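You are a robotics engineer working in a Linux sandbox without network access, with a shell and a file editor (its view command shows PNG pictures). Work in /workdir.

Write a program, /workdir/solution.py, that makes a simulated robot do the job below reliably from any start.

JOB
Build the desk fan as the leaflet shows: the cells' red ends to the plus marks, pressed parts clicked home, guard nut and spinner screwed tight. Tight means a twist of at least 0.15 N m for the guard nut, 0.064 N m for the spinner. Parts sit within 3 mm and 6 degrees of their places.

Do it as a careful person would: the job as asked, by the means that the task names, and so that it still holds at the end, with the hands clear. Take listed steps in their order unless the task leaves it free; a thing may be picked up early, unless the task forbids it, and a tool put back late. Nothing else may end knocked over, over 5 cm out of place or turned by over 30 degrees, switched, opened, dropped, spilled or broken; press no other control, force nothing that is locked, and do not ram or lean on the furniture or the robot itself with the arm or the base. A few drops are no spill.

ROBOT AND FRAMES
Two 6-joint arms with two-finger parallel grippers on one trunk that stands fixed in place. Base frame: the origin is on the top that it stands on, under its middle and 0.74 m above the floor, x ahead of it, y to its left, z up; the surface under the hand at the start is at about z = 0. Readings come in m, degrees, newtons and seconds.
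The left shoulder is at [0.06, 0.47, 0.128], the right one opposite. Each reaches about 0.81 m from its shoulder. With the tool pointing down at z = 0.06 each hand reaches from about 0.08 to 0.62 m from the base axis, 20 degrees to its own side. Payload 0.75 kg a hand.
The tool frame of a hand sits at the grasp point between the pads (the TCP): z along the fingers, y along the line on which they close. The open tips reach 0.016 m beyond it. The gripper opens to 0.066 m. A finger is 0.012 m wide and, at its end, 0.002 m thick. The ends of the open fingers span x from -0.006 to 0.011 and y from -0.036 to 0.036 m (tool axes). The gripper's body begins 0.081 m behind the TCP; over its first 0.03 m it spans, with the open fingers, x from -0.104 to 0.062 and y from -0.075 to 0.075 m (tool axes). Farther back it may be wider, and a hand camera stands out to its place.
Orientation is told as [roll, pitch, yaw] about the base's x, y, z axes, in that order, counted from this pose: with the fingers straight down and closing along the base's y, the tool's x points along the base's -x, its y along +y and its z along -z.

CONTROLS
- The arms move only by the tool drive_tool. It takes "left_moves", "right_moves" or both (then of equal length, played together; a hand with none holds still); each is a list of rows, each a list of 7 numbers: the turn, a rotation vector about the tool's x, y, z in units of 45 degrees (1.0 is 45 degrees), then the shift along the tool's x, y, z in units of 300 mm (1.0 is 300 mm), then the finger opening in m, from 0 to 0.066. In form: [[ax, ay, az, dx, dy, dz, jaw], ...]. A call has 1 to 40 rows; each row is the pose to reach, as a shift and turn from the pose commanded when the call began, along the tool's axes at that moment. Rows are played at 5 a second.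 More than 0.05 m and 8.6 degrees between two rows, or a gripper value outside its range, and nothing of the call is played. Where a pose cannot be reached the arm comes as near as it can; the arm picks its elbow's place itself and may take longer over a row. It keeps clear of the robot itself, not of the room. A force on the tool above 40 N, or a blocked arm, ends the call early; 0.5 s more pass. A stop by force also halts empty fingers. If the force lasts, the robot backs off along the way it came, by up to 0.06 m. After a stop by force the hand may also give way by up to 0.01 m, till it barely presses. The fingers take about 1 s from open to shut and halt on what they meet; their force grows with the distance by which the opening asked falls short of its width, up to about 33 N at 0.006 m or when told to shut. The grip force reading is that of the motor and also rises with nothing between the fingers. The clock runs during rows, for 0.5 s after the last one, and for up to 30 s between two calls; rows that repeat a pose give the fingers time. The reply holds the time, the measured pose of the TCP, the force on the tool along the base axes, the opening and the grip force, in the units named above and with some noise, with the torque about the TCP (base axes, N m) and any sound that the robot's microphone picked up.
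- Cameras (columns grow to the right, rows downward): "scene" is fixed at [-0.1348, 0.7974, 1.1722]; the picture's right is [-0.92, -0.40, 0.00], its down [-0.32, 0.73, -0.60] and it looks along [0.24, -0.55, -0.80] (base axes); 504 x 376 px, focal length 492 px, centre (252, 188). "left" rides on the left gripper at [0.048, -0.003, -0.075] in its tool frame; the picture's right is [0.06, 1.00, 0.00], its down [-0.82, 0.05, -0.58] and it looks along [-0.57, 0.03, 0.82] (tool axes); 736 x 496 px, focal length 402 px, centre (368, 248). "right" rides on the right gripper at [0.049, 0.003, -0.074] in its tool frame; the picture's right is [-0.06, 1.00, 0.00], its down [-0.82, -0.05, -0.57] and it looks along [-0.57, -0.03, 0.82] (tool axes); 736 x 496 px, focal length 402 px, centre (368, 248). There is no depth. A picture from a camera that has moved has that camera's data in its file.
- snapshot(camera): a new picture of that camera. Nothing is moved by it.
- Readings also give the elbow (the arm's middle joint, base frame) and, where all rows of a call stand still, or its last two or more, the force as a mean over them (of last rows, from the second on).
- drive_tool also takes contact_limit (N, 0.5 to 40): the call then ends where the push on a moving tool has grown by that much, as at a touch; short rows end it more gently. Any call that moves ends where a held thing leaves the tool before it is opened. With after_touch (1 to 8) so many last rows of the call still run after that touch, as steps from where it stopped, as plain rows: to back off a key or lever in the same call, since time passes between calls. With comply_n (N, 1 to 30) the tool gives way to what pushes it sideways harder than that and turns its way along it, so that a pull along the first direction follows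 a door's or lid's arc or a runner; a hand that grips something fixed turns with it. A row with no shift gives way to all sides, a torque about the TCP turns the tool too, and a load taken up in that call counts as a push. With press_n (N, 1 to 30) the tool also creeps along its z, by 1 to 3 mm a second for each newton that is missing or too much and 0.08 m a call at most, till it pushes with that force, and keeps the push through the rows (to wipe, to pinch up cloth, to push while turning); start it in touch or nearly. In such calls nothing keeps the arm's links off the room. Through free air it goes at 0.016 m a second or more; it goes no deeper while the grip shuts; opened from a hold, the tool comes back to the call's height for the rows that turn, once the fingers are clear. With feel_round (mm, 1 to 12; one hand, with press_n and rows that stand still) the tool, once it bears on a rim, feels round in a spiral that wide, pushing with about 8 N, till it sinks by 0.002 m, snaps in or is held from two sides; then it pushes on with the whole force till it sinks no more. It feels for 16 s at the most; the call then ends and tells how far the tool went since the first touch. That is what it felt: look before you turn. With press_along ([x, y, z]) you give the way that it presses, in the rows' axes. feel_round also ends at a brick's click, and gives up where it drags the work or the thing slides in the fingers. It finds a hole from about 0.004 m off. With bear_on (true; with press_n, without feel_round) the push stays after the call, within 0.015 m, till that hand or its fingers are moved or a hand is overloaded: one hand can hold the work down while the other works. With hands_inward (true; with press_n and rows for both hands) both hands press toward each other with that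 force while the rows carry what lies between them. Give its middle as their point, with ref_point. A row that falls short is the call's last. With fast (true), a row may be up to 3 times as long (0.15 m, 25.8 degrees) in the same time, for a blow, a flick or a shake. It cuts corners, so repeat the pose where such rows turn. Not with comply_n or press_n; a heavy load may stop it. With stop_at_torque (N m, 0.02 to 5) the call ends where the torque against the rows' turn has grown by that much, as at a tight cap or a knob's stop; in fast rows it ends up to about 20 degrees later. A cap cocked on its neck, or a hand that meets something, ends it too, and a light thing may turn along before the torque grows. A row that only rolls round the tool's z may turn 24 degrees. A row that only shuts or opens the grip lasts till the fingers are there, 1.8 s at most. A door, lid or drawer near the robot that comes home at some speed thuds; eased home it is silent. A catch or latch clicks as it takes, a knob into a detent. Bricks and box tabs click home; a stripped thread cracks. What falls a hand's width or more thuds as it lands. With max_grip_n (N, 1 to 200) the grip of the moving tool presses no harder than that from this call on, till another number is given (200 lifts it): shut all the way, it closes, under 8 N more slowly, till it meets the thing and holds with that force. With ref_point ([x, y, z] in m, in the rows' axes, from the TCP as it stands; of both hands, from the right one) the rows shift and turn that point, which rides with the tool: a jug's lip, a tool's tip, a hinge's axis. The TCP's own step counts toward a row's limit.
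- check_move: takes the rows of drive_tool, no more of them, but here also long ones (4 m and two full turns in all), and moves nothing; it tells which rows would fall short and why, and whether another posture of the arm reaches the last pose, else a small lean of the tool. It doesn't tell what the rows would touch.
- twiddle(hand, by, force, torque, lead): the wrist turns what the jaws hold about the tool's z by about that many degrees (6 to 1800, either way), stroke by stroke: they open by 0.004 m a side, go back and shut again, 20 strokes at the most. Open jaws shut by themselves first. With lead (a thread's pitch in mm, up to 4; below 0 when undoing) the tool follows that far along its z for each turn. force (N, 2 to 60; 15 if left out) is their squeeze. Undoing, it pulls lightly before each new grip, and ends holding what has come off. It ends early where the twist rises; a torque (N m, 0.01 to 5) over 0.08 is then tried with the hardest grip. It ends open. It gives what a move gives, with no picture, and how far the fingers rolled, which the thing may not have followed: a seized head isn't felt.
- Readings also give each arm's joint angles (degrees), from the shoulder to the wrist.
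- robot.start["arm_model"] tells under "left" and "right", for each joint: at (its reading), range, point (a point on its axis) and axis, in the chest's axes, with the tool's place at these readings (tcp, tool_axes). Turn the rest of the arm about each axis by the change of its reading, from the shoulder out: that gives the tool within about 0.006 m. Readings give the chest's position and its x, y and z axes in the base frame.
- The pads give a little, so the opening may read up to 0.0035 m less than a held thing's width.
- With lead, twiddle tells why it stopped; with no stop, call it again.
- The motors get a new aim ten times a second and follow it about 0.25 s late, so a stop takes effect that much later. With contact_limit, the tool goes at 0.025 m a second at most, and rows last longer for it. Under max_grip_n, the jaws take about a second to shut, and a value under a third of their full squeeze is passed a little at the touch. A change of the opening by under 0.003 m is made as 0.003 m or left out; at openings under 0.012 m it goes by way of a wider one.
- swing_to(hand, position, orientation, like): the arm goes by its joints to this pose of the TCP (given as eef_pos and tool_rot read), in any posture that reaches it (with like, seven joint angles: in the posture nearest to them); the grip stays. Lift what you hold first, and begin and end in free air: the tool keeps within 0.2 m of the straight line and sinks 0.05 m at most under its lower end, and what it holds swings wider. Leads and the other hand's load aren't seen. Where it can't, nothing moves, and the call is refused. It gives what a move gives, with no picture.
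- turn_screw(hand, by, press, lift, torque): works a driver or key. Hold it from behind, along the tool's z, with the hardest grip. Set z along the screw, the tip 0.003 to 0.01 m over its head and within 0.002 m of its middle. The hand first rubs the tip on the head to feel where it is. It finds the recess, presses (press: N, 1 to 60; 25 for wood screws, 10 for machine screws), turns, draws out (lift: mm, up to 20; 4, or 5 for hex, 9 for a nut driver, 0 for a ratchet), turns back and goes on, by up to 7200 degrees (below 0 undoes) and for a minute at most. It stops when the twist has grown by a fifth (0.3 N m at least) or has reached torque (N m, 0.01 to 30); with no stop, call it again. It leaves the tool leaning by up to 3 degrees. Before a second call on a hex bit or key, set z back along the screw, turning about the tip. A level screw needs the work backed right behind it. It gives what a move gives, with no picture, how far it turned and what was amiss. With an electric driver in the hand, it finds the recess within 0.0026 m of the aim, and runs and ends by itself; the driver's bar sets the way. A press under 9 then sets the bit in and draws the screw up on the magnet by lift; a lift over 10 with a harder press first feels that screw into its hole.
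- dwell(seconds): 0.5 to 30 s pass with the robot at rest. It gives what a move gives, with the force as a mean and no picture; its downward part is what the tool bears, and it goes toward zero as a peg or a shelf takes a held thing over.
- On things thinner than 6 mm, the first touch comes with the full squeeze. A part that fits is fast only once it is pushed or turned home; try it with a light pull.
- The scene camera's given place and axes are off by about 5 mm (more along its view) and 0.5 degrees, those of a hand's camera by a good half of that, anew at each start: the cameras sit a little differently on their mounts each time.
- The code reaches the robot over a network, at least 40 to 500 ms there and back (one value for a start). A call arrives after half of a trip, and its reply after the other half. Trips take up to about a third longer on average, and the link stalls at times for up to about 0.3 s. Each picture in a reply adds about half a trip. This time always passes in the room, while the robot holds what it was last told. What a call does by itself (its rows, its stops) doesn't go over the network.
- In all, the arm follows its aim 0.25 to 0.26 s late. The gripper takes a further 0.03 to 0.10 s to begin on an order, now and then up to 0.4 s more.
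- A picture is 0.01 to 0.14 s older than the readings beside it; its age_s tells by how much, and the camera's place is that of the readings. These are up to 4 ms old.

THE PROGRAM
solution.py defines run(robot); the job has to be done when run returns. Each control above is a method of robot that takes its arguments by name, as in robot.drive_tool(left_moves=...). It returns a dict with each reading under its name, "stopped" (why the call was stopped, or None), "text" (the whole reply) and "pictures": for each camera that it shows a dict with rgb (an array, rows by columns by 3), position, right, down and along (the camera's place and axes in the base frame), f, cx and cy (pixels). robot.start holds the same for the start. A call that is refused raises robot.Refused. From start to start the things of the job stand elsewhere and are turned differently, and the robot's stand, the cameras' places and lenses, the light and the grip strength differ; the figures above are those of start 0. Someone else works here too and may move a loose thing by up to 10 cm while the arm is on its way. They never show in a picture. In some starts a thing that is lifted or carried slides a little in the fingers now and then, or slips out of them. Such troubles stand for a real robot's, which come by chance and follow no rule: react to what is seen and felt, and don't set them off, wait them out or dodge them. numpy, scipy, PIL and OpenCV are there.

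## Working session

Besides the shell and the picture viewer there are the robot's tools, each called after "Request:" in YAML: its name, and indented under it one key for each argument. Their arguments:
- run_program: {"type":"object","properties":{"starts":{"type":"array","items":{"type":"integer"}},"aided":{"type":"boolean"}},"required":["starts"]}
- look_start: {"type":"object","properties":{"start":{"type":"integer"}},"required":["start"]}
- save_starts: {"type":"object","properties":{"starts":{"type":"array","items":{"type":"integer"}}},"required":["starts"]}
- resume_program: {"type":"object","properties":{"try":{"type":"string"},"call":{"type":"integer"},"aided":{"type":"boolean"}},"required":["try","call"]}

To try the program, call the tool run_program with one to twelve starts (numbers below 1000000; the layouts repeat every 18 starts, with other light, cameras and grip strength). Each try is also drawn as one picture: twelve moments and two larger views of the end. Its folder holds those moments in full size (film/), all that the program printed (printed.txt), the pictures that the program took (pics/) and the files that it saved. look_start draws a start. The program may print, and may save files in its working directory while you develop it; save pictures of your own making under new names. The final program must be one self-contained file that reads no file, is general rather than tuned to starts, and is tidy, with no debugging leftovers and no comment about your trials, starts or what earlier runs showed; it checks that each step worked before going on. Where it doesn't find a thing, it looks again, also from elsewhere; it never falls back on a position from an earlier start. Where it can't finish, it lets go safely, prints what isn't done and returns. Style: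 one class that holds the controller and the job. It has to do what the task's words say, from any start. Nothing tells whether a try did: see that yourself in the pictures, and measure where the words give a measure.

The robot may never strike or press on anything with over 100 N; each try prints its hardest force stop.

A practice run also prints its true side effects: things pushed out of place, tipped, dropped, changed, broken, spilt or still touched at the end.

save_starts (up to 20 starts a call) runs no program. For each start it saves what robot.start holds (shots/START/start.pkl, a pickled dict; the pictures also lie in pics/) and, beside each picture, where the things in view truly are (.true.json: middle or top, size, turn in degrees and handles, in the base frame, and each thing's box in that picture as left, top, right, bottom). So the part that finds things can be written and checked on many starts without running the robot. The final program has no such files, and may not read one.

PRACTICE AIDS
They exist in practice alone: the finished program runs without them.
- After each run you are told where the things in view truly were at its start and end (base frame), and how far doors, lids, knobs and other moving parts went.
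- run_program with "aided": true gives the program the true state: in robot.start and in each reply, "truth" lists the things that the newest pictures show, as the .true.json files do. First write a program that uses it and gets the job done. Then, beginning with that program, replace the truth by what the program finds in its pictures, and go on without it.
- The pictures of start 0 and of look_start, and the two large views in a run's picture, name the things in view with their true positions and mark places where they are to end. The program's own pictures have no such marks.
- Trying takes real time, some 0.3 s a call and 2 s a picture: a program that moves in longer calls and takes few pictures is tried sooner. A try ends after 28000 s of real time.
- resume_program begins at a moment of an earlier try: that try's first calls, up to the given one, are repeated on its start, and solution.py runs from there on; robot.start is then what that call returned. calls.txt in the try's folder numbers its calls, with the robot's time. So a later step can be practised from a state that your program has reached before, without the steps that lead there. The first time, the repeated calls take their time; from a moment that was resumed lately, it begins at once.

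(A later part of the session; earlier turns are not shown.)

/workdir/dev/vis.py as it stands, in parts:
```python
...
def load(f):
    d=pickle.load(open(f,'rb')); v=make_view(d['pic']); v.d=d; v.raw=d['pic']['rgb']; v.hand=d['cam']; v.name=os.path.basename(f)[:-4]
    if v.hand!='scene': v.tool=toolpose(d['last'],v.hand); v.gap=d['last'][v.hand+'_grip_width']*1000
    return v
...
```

View /workdir/dev/m1.png

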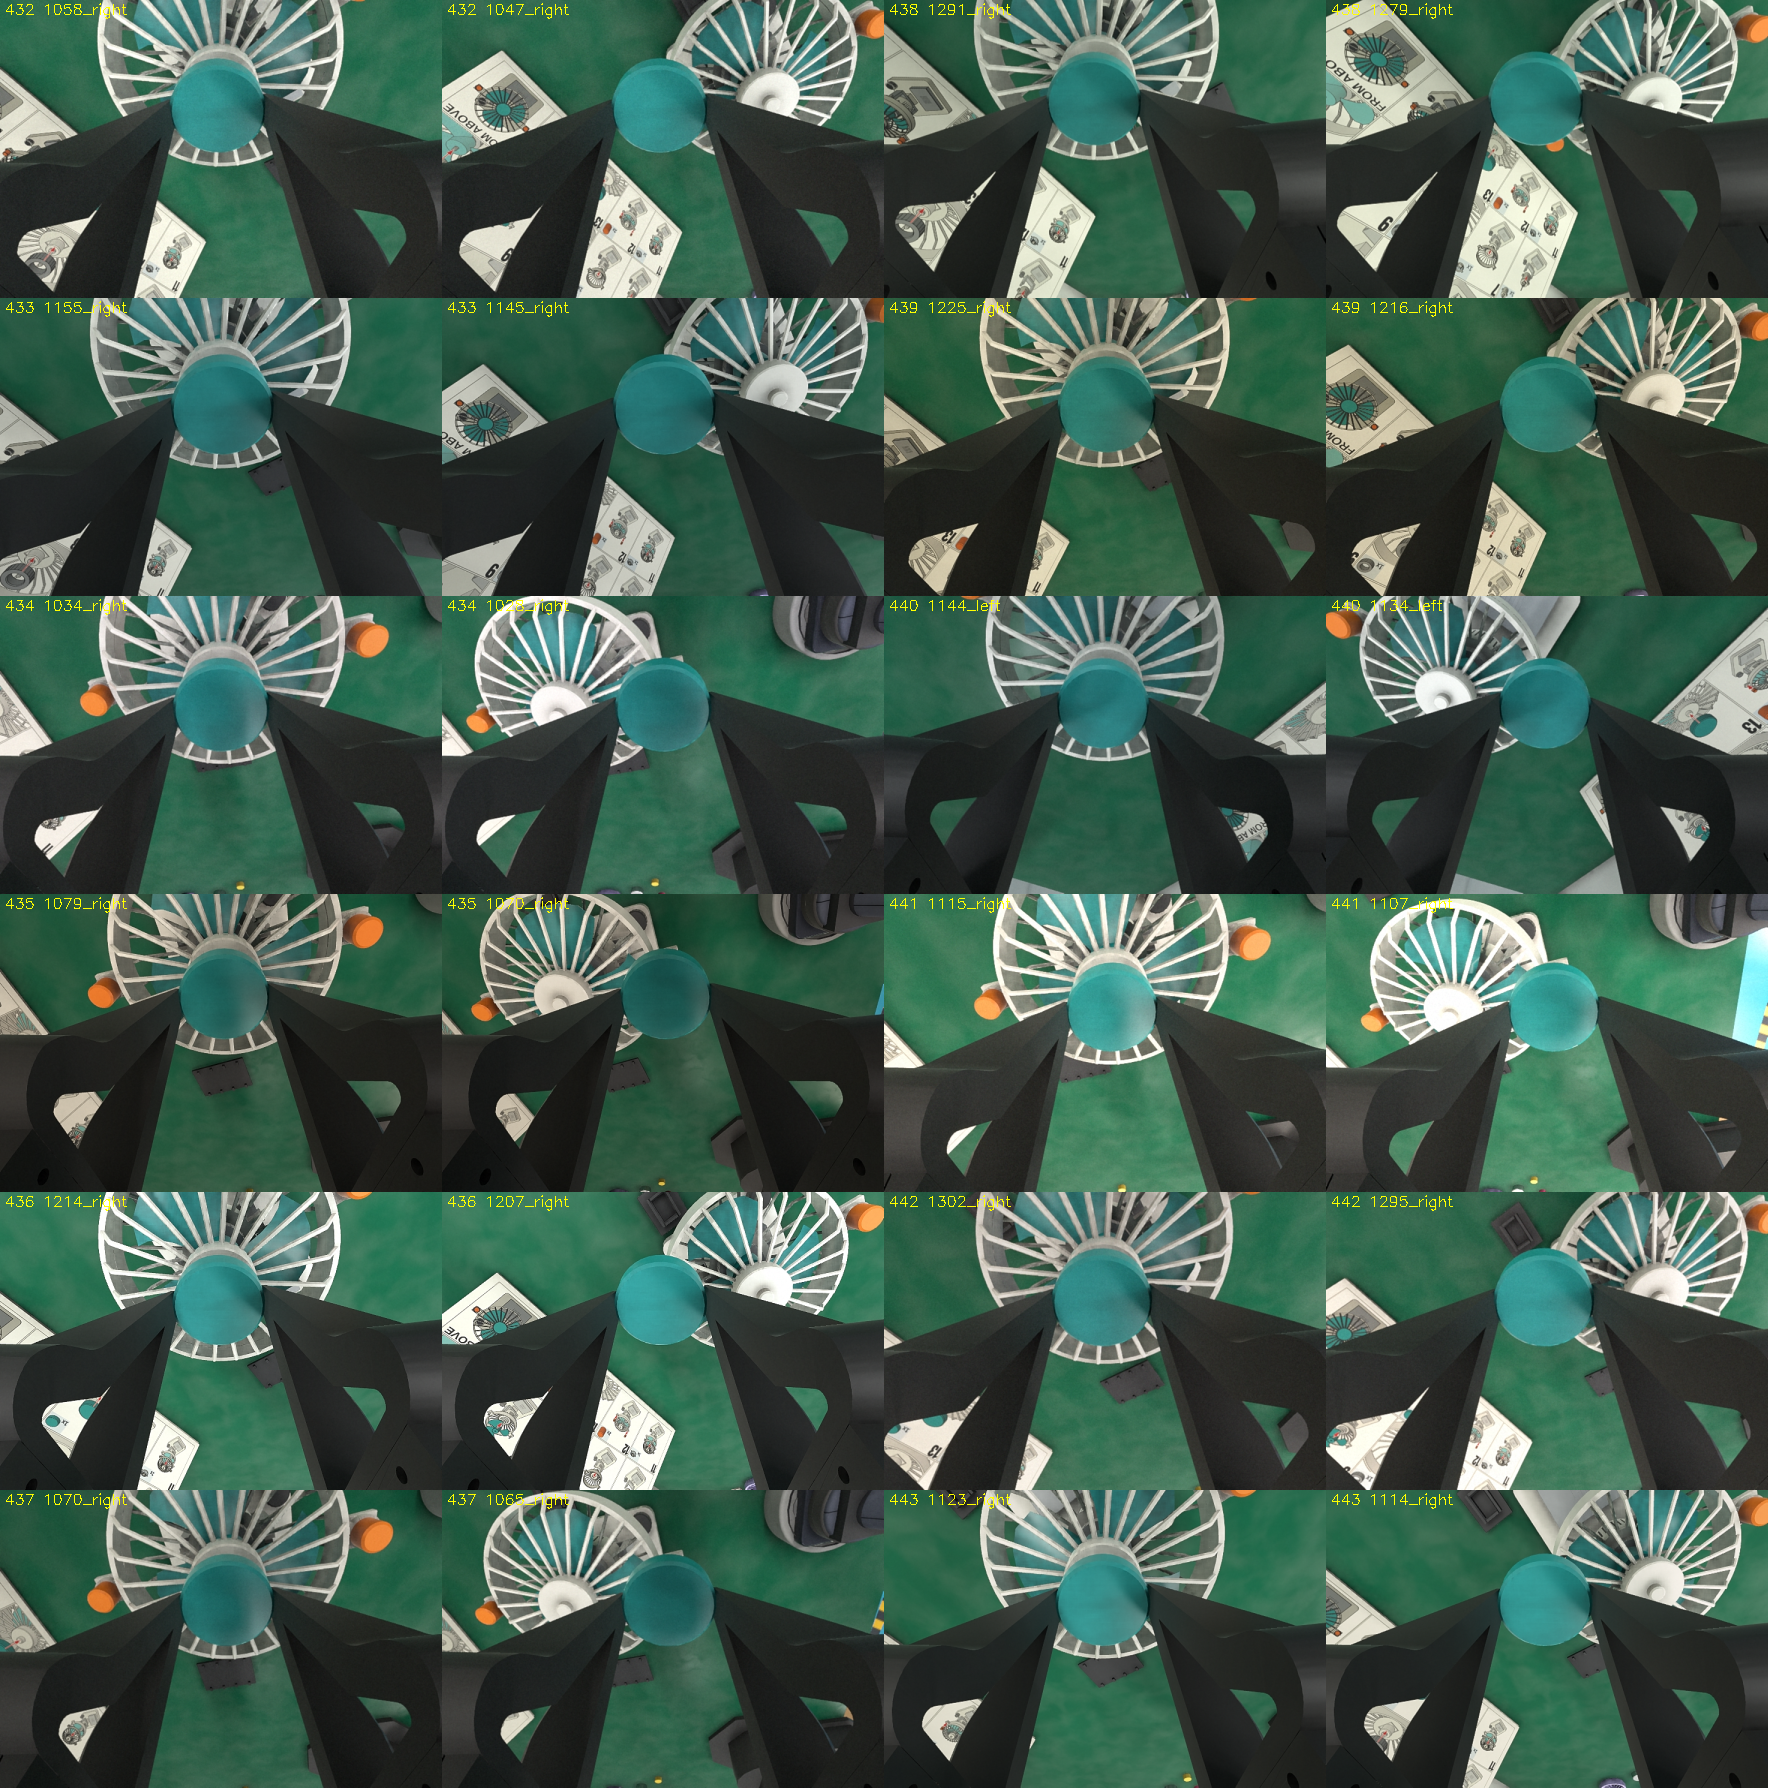

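```bash
cd /workdir; grep -n '"cell"' -A4 src/30_parts.py | cut -c1-160 | head -12; grep -n '"knob"' -A2 src/30_parts.py | cut -c1-160; grep -n "^[A-Z, ]* = " src/30_parts.py src/40_vision.py | cut -c1-160 | head -20; cat dev/fin.py | cut -c1-200; python - <<'E'
import glob,os,json,numpy as np
s=434
fs=sorted((f for f in glob.glob('/workdir/runs/045_start%d/pics/*.png'%s) if 'scene' not in f),key=lambda f:int(os.path.basename(f).split('_')[0]))
for i,f in enumerate(fs[20:70],20):
    j=json.load(open(f[:-4]+'.json')); print(i,os.path.basename(f)[:-4],np.round(np.array(j['position'])*1000).astype(int),end=' | ')
E
```

```text
215:    "cell": kind(cell_shape(), BLUE, [block(33, 9.2, 18)], 360, grips(18.2, 7, lift=-3),
216-                 [shift(0, -43.5, 11), shift(0, -16.5, 11)], 11, (40, 18, 90), clicks=True, force=15, spring=0.9,
217-                 stall=3.5, perch=2, opening=5, axis=(1, 0, 0), probes=[((27.5, 0, 16), RED), ((-24, 0, 16), BLUE)],
218-                 rescues=[hold for x in (-22, -12, 12, 22)
219-                          for hold in grips(18.2, 7, at=(x, 0), cost=abs(x) / 6, lift=-3)]),
222:    "knob": kind(knob_shape(), DARK, [disc(11, 14)], 0, grips(22, 6, ALL_ROUND),
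223-                 [shift(48, 54, 22)], 10, (4, 13.7, 0), clicks=True, force=23, probes=[((0, 4, 14), DARK)],
224-                 rescues=grips(22, 8, lift=0, depth=3)),
src/30_parts.py:208:DOWN = np.diag([-1.0, 1.0, -1.0, 1.0])
src/30_parts.py:209:TIPS = shift(3, 0, 17)
src/30_parts.py:211:CRADLE = 4.0
src/30_parts.py:212:KIT = {
from off import *
import json
MOUNT={'left':from_twist(np.array([47.3,-2.7,-74.5,-28.05,-26.43,83.59])),'right':from_twist(np.array([47.9,2.9,-74.4,-26.85,-28.47,90.2]))}
def FV(run,n,gap=66.0):
    """view from a final-build run (uncalibrated)"""
    f=glob.glob('/workdir/runs/%s/pics/%03d_[lr]*.png'%(run,n))[0]; hand=f[:-4].split('_')[-1]
    def one(f,bal=(1,1,1)):
        p=json.load(open(f[:-3]+'json')); p['rgb']=cv2.imread(f)[:,:,::-1].copy(); v=make_view(p,bal); v.raw=p['rgb']; v.tool=v.read@inverse(MOUNT[hand]); return v
    w=one(sorted(glob.glob('/workdir/runs/%s/pics/*_%s.png'%(run,hand)))[0]); v=one(f,white_balance(w,w.tool,66.0))
    v.gap=gap; v.mask=finger_mask(v,v.tool,gap); v.sigmas=2*SIGHT_SIGMAS; v.joints=None; v.name=os.path.basename(f)[:-4]; v.arm=SimpleNamespace(name=hand); return v
def overlay(v,founds,sc=1.0):
    im=cv2.resize(np.ascontiguousarray(v.raw[:,:,::-1]),None,fx=sc,fy=sc)
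    for f in founds:
        if f.samples is None: continue
        ok=misfit(f.samples,1.0)[1]>0.3; px=project(v,carry(f.samples.body.pose,f.samples.points))
        for p,o in zip(px,ok): cv2.circle(im,tuple(int(x) for x in (p+0.5)*sc),1,(0,200,0) if o else (0,0,255),-1)
    return im
def CV(s,run,n,gap=66.0):
    """view from a final-build run, with the calibration of builder s"""
    f=glob.glob('/workdir/runs/%s/pics/%03d_[lr]*.png'%(run,n))[0]; a=[a for a in s.arms if a.name==f[:-4].split('_')[-1]][0]
    p=json.load(open(f[:-3]+'json')); p['rgb']=cv2.imread(f)[:,:,::-1].copy(); v=make_view(p,a.balance); v.raw=p['rgb']
    v.arm,v.joints,v.gap=a,solve(a.name,v.read@inverse(a.mount)),gap; return s.orient(v)
20 076_left [178  79 175] | 21 079_left [200  54 182] | 22 082_left [258 117 172] | 23 086_right [199 -57 156] | 24 088_right [175   0 170] | 25 091_right [191  26 184] | 26 093_right [255 -36 173] | 27 097_left [296 365 159] | 28 099_left [296 366 119] | 29 108_left [297 365 135] | 30 110_left [170 151 168] | 31 113_left [198  83 145] | 32 117_left [197  82 132] | 33 151_left [167 377 161] | 34 154_left [165 377 119] | 35 161_left [167 376 137] | 36 164_left [308 128 164] | 37 166_left [286  59 143] | 38 170_left [285  59 130] | 39 201_left [ 80 166 164] | 40 203_left [ 82 168 120] | 41 212_left [ 81 168 138] | 42 214_left [172 140 171] | 43 217_left [198  66 148] | 44 221_left [198  68 135] | 45 237_left [403 369 157] | 46 239_left [404 369 114] | 47 248_left [402 369 135] | 48 250_left [249  69 177] | 49 252_left [188  31 154] | 50 257_left [187  30 142] | 51 275_left [385  91 168] | 52 277_left [385  92 130] | 53 286_left [385  92 142] | 54 288_left [172  75 189] | 55 290_left [198   8 169] | 56 297_left [199   7 154] | 57 322_right [ 292 -320  177] | 58 324_right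 [ 292 -322  140] | 59 334_right [ 292 -321  151] | 60 336_right [170 -60 223] | 61 338_right [192  12 200] | 62 343_right [193  12 186] | 63 373_left [352 251 172] | 64 375_left [350 250 134] | 65 385_left [350 251 146] | 66 388_left [286  73 242] | 67 393_left [285  72 226] | 68 414_left [284  76 245] | 69 417_right [ 350 -413  152] | 
```

```bash
cd /workdir; cat > dev/cells_in.py <<'E'
import glob,os,json,numpy as np,cv2,sys
run=sys.argv[1]; ims=[]
for d in sorted(glob.glob('/workdir/runs/%s_start*'%run)):
    fs=sorted((f for f in glob.glob(d+'/pics/*.png') if 'scene' not in f),key=lambda f:int(os.path.basename(f).split('_')[0]))
    best=None
    for i,f in enumerate(fs[:100]):
        j=json.load(open(f[:-4]+'.json')); p=np.array(j['position'])*1000
        if np.hypot(p[0]-245,p[1]-20)>190 or not 158<p[2]<200: continue
        im=cv2.imread(f); h=cv2.cvtColor(cv2.blur(im,(3,3)),cv2.COLOR_BGR2HSV)[:300]
        red=(((h[...,0]<7)|(h[...,0]>172))&(h[...,1]>130)&(h[...,2]>50)); blue=(h[...,0]>104)&(h[...,0]<125)&(h[...,1]>130)&(h[...,2]>40)
        if red.sum()>300 and blue.sum()>1500: best=f
    im=cv2.resize(cv2.imread(best)[:400],None,fx=0.6,fy=0.6,interpolation=cv2.INTER_AREA); cv2.putText(im,d[-3:]+' '+os.path.basename(best)[:-4],(4,14),0,0.5,(0,255,255),1); ims.append(im)
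cv2.imwrite('/workdir/dev/m1.png',np.vstack([np.hstack(ims[i:i+4]) for i in range(0,len(ims),4)]))
E
OMP_NUM_THREADS=1 python dev/cells_in.py 045
```

```text
(no output)
```

View /workdir/dev/m1.png

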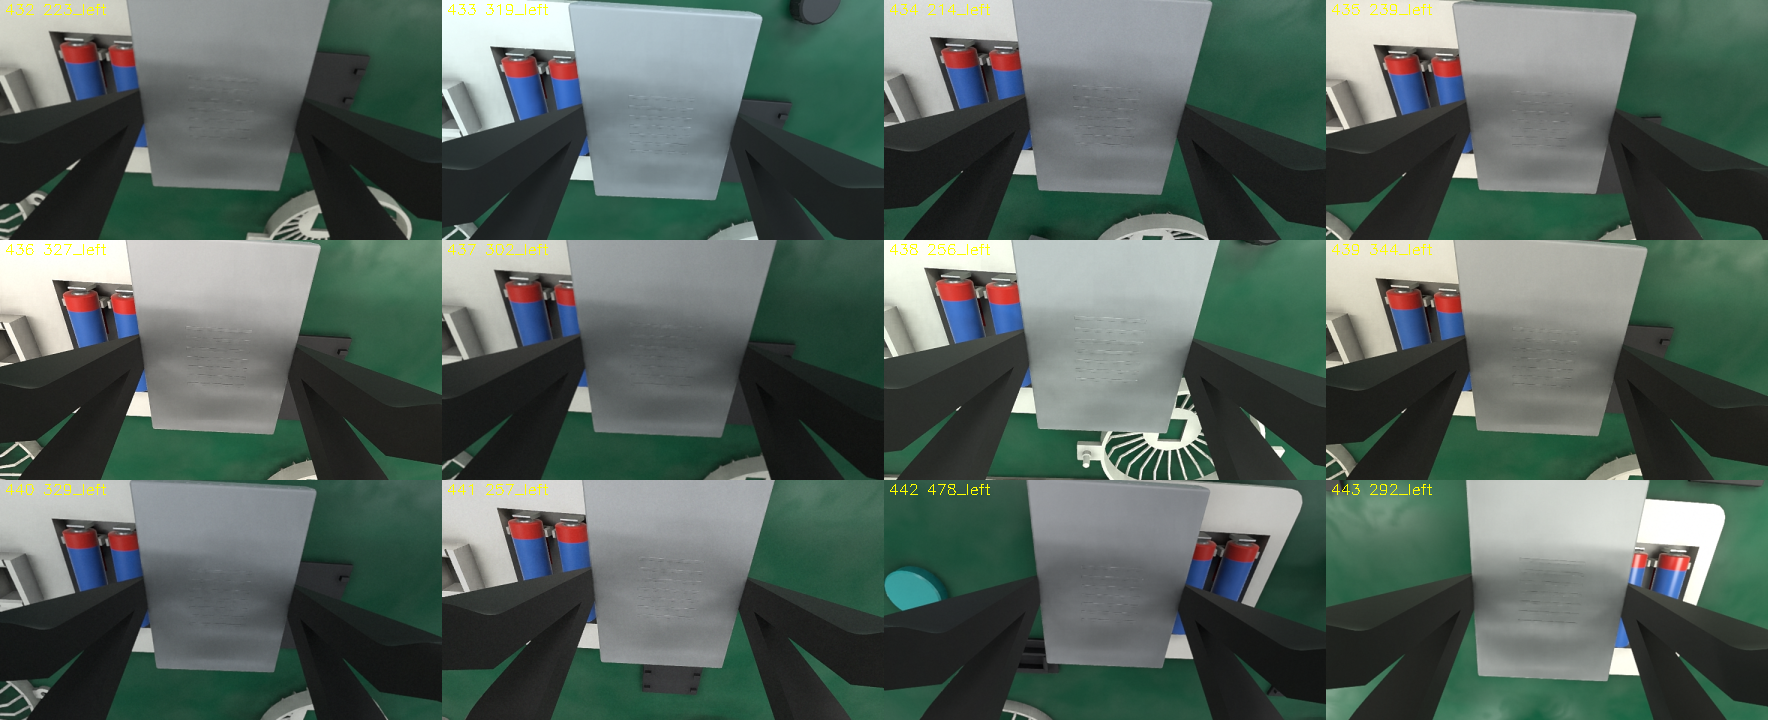

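```bash
cd /workdir; cat > dev/checks.py <<'E'
import glob,os,json,numpy as np,cv2,sys
def load(s):
    fs=sorted((f for f in glob.glob('/workdir/runs/045_start%d/pics/*.png'%s) if 'scene' not in f),key=lambda f:int(os.path.basename(f).split('_')[0]))
    return [(f,json.load(open(f[:-4]+'.json'))) for f in fs]
def px(j,p):
    d=np.array(p)-j['position']; z=d@j['along']; return j['cx']+j['f']*(d@j['right'])/z, j['cy']+j['f']*(d@j['down'])/z, z
def tile(s,f,t):
    im=cv2.resize(cv2.imread(f),None,fx=0.6,fy=0.6,interpolation=cv2.INTER_AREA); cv2.putText(im,'%d %s %s'%(s,os.path.basename(f)[:-4],t),(4,14),0,0.5,(0,255,255),1); return im
ims=[]
L=load(434); ims+=[tile(434,L[20][0],'bay'),tile(434,L[31][0],'cell')]
L=load(443); ims+=[tile(443,[f for f,j in L if os.path.basename(f).startswith('292_')][0],'lid')]
L=load(440); ims+=[tile(440,[f for f,j in L if j['position'][2]>0.2 and np.hypot(j['position'][0]-.251,j['position'][1])<0.08 and int(os.path.basename(f).split('_')[0])<935][-1],'spinner')]
for s in (433,436,443,434):
    L=load(s); lev=[f for f,j in L if j['position'][2]<0.2 and abs(j['along'][2])<0.2]
    if s!=434: ims+=[tile(s,lev[-1],'clip'),tile(s,lev[-3],'clip')]
for s,k in ((433,(.197,-.022,.029)),(434,(.193,-.017,.029)),(436,(.192,-.02,.029))):
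    L=load(s); n0={433:319,434:214,436:327}[s]; c=[]
    for f,j in L:
        n=int(os.path.basename(f).split('_')[0]); u,v,z=px(j,k)
        if n>n0+60 and n<n0+200 and 0<z<0.25 and 40<u<700 and 30<v<250: c.append((abs(u-368),f))
    c.sort(reverse=True); ims+=[tile(s,f,'knob') for _,f in c[:2]]
while len(ims)%4: ims.append(0*ims[0])
cv2.imwrite('/workdir/dev/m1.png',np.vstack([np.hstack(ims[i:i+4]) for i in range(0,len(ims),4)]))
E
OMP_NUM_THREADS=1 python dev/checks.py
```

```text
(no output)
```

View /workdir/dev/m1.png

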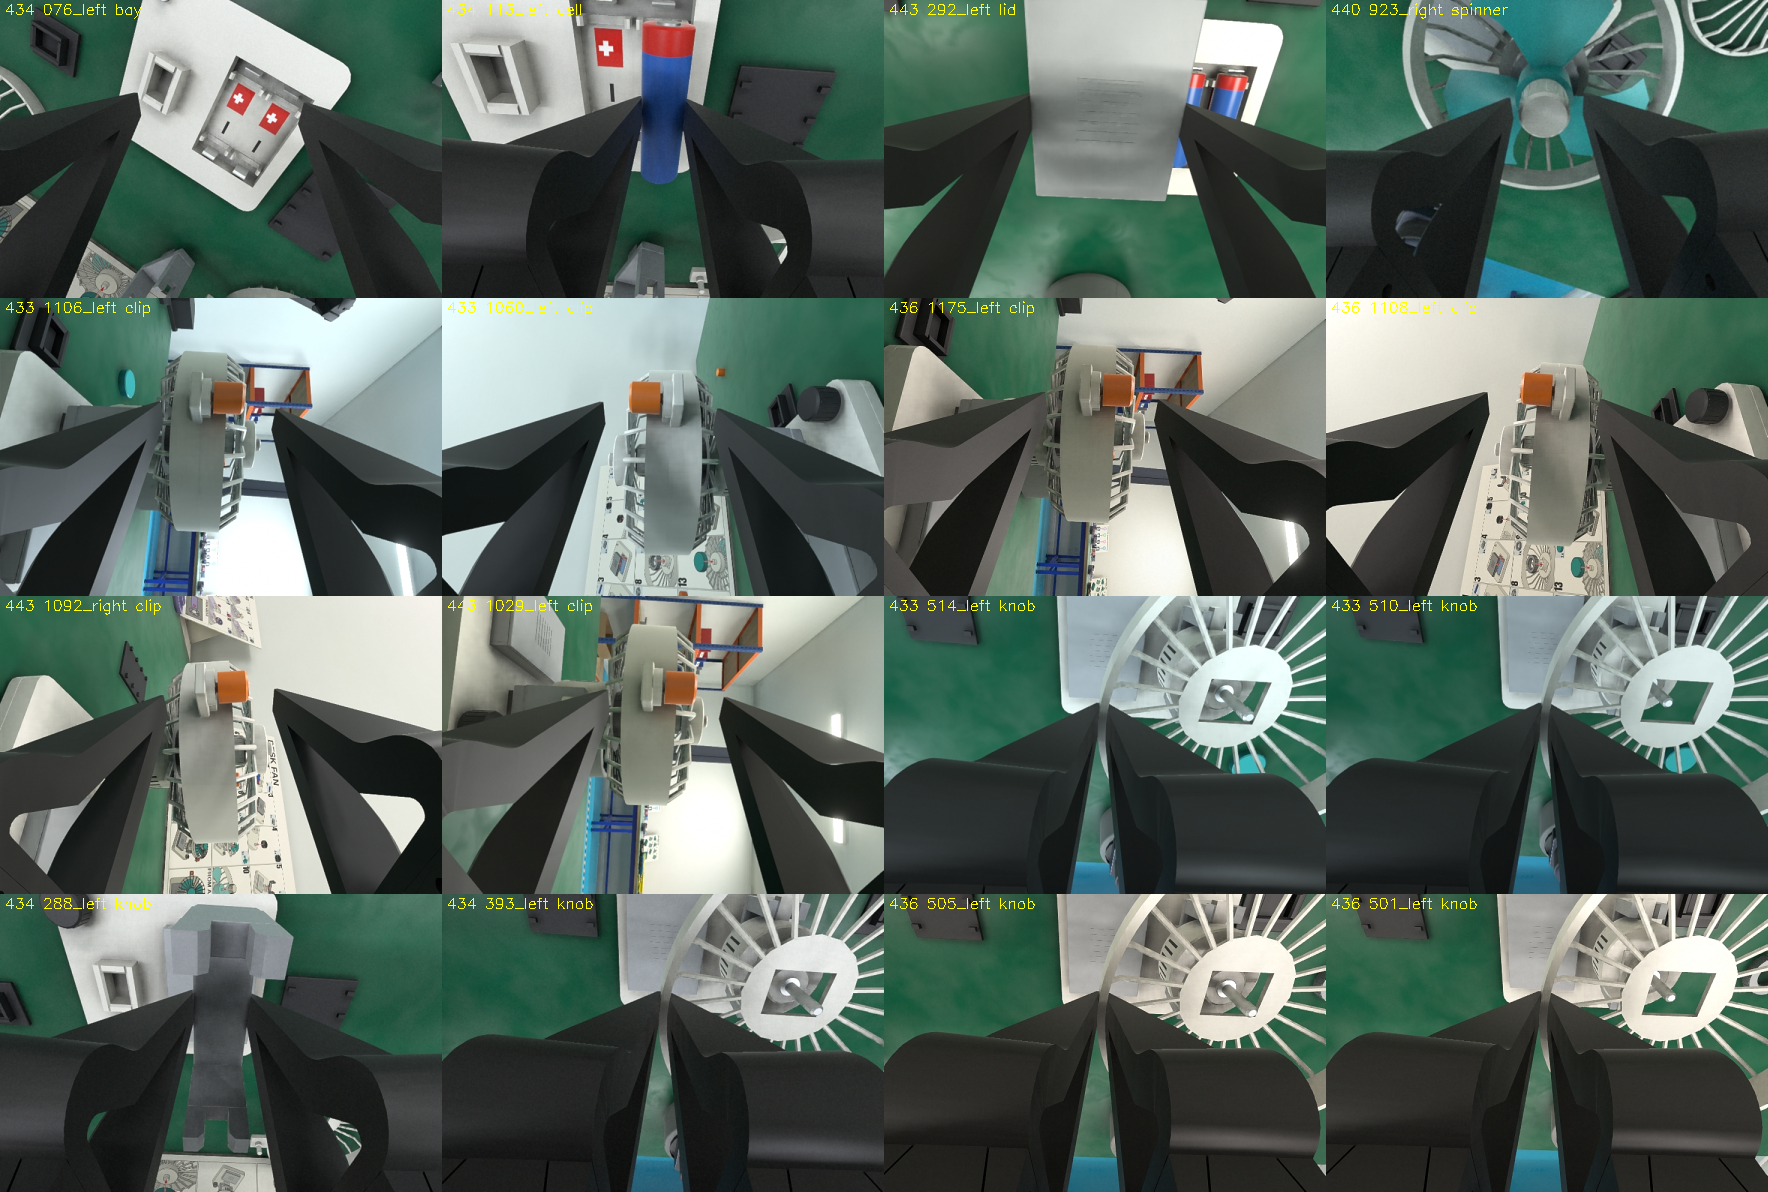

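```bash
cd /workdir; grep -n "thread=" src/30_parts.py | cut -c1-170; grep -n '"nut": \|"spinner": ' src/30_parts.py | cut -c1-100; cmp solution.py runs/045_start443/solution.py && echo same file; python - <<'E'
import glob,os,json
# a missing click would make the program squeeze the clips again: more than two level views per clip
for s in range(432,444):
    fs=sorted((f for f in glob.glob('/workdir/runs/045_start%d/pics/*.png'%s) if 'scene' not in f),key=lambda f:int(os.path.basename(f).split('_')[0]))
    js=[json.load(open(f[:-4]+'.json')) for f in fs]
    lev=[i for i,j in enumerate(js) if j['position'][2]<0.2 and abs(j['along'][2])<0.2]
    print(s,'level views',len(lev),'pictures after the last',len(js)-1-lev[-1], 'hardest' , [l.strip()[:60] for l in open('/workdir/runs/045_start%d/calls.txt'%s) if 'stop' in l][:2])
E
grep -h "stroke True" runs/041_start*/dev.txt runs/039_start*/dev.txt | awk '{n=NF; s=""; for(i=1;i<=n;i++) if($i ~ /^-?[0-9]+:/) {a=b;b=$i}; print $7, a, b}' | head -30 | xargs -n 12
```

```text
182:         clicks=False, force=3, spring=0.0, thread=None, stall=5.0, perch=0.0, opening=12.0, rescues=(),
197:                           force=force, spring=spring, thread=thread, stall=stall, perch=perch, opening=opening,
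236:                [on_axis(94.3)], 14, (28, 10.5, 0), "pod", thread=(1.25, 0.17), stall=10, opening=10),
240:                    [on_axis(127.9)], 9, (4, 16, 0), "pod", thread=(0.84, 0.09), stall=7, opening=10,
235:    "nut": kind(nut_shape(), PALE, [disc(19, 11)], 0, grips(38, 3, ALL_ROUND),
239:    "spinner": kind(spinner_shape(), PALE, [disc(11, 16)], 0, grips(22, 6, ALL_ROUND),
same file
432 level views 4 pictures after the last 6 hardest []
433 level views 4 pictures after the last 11 hardest []
434 level views 4 pictures after the last 6 hardest []
435 level views 4 pictures after the last 6 hardest []
436 level views 4 pictures after the last 6 hardest []
437 level views 4 pictures after the last 6 hardest []
438 level views 4 pictures after the last 6 hardest []
439 level views 4 pictures after the last 6 hardest []
440 level views 4 pictures after the last 11 hardest []
441 level views 7 pictures after the last 6 hardest []
442 level views 4 pictures after the last 6 hardest []
443 level views 4 pictures after the last 6 hardest []
0.07 -128:0.31 -126:0.35 0.04 119:0.20 122:0.16 0.07 130:0.31 132:0.35 0.05 132:0.30 136:0.37
0.08 121:0.31 123:0.37 0.05 116:0.17 119:0.22 0.09 -110:0.30 -108:0.34 0.04 126:0.13 128:0.33
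0.07 126:0.29 128:0.39 0.04 -78:0.16 -75:0.15 0.07 -129:0.27 -127:0.32 0.04 112:0.15 115:0.14
0.04 -125:0.27 -122:0.29 0.04 -119:0.13 -117:0.14 0.07 -139:0.25 -136:0.29 0.03 -131:0.34 -128:0.47
0.02 89:0.22 92:0.21 0.01 -116:0.10 -113:0.16 0.08 -129:0.34 -126:0.37 0.03 109:0.16 112:0.13
0.08 -125:0.33 -122:0.42 0.02 97:0.14 100:0.18 0.06 133:0.38 136:0.39 0.02 125:0.14 129:0.13
0.08 -132:0.26 -129:0.35 0.06 133:0.29 135:0.34 0.07 -128:0.26 -126:0.31 0.04 109:0.15 112:0.17
```

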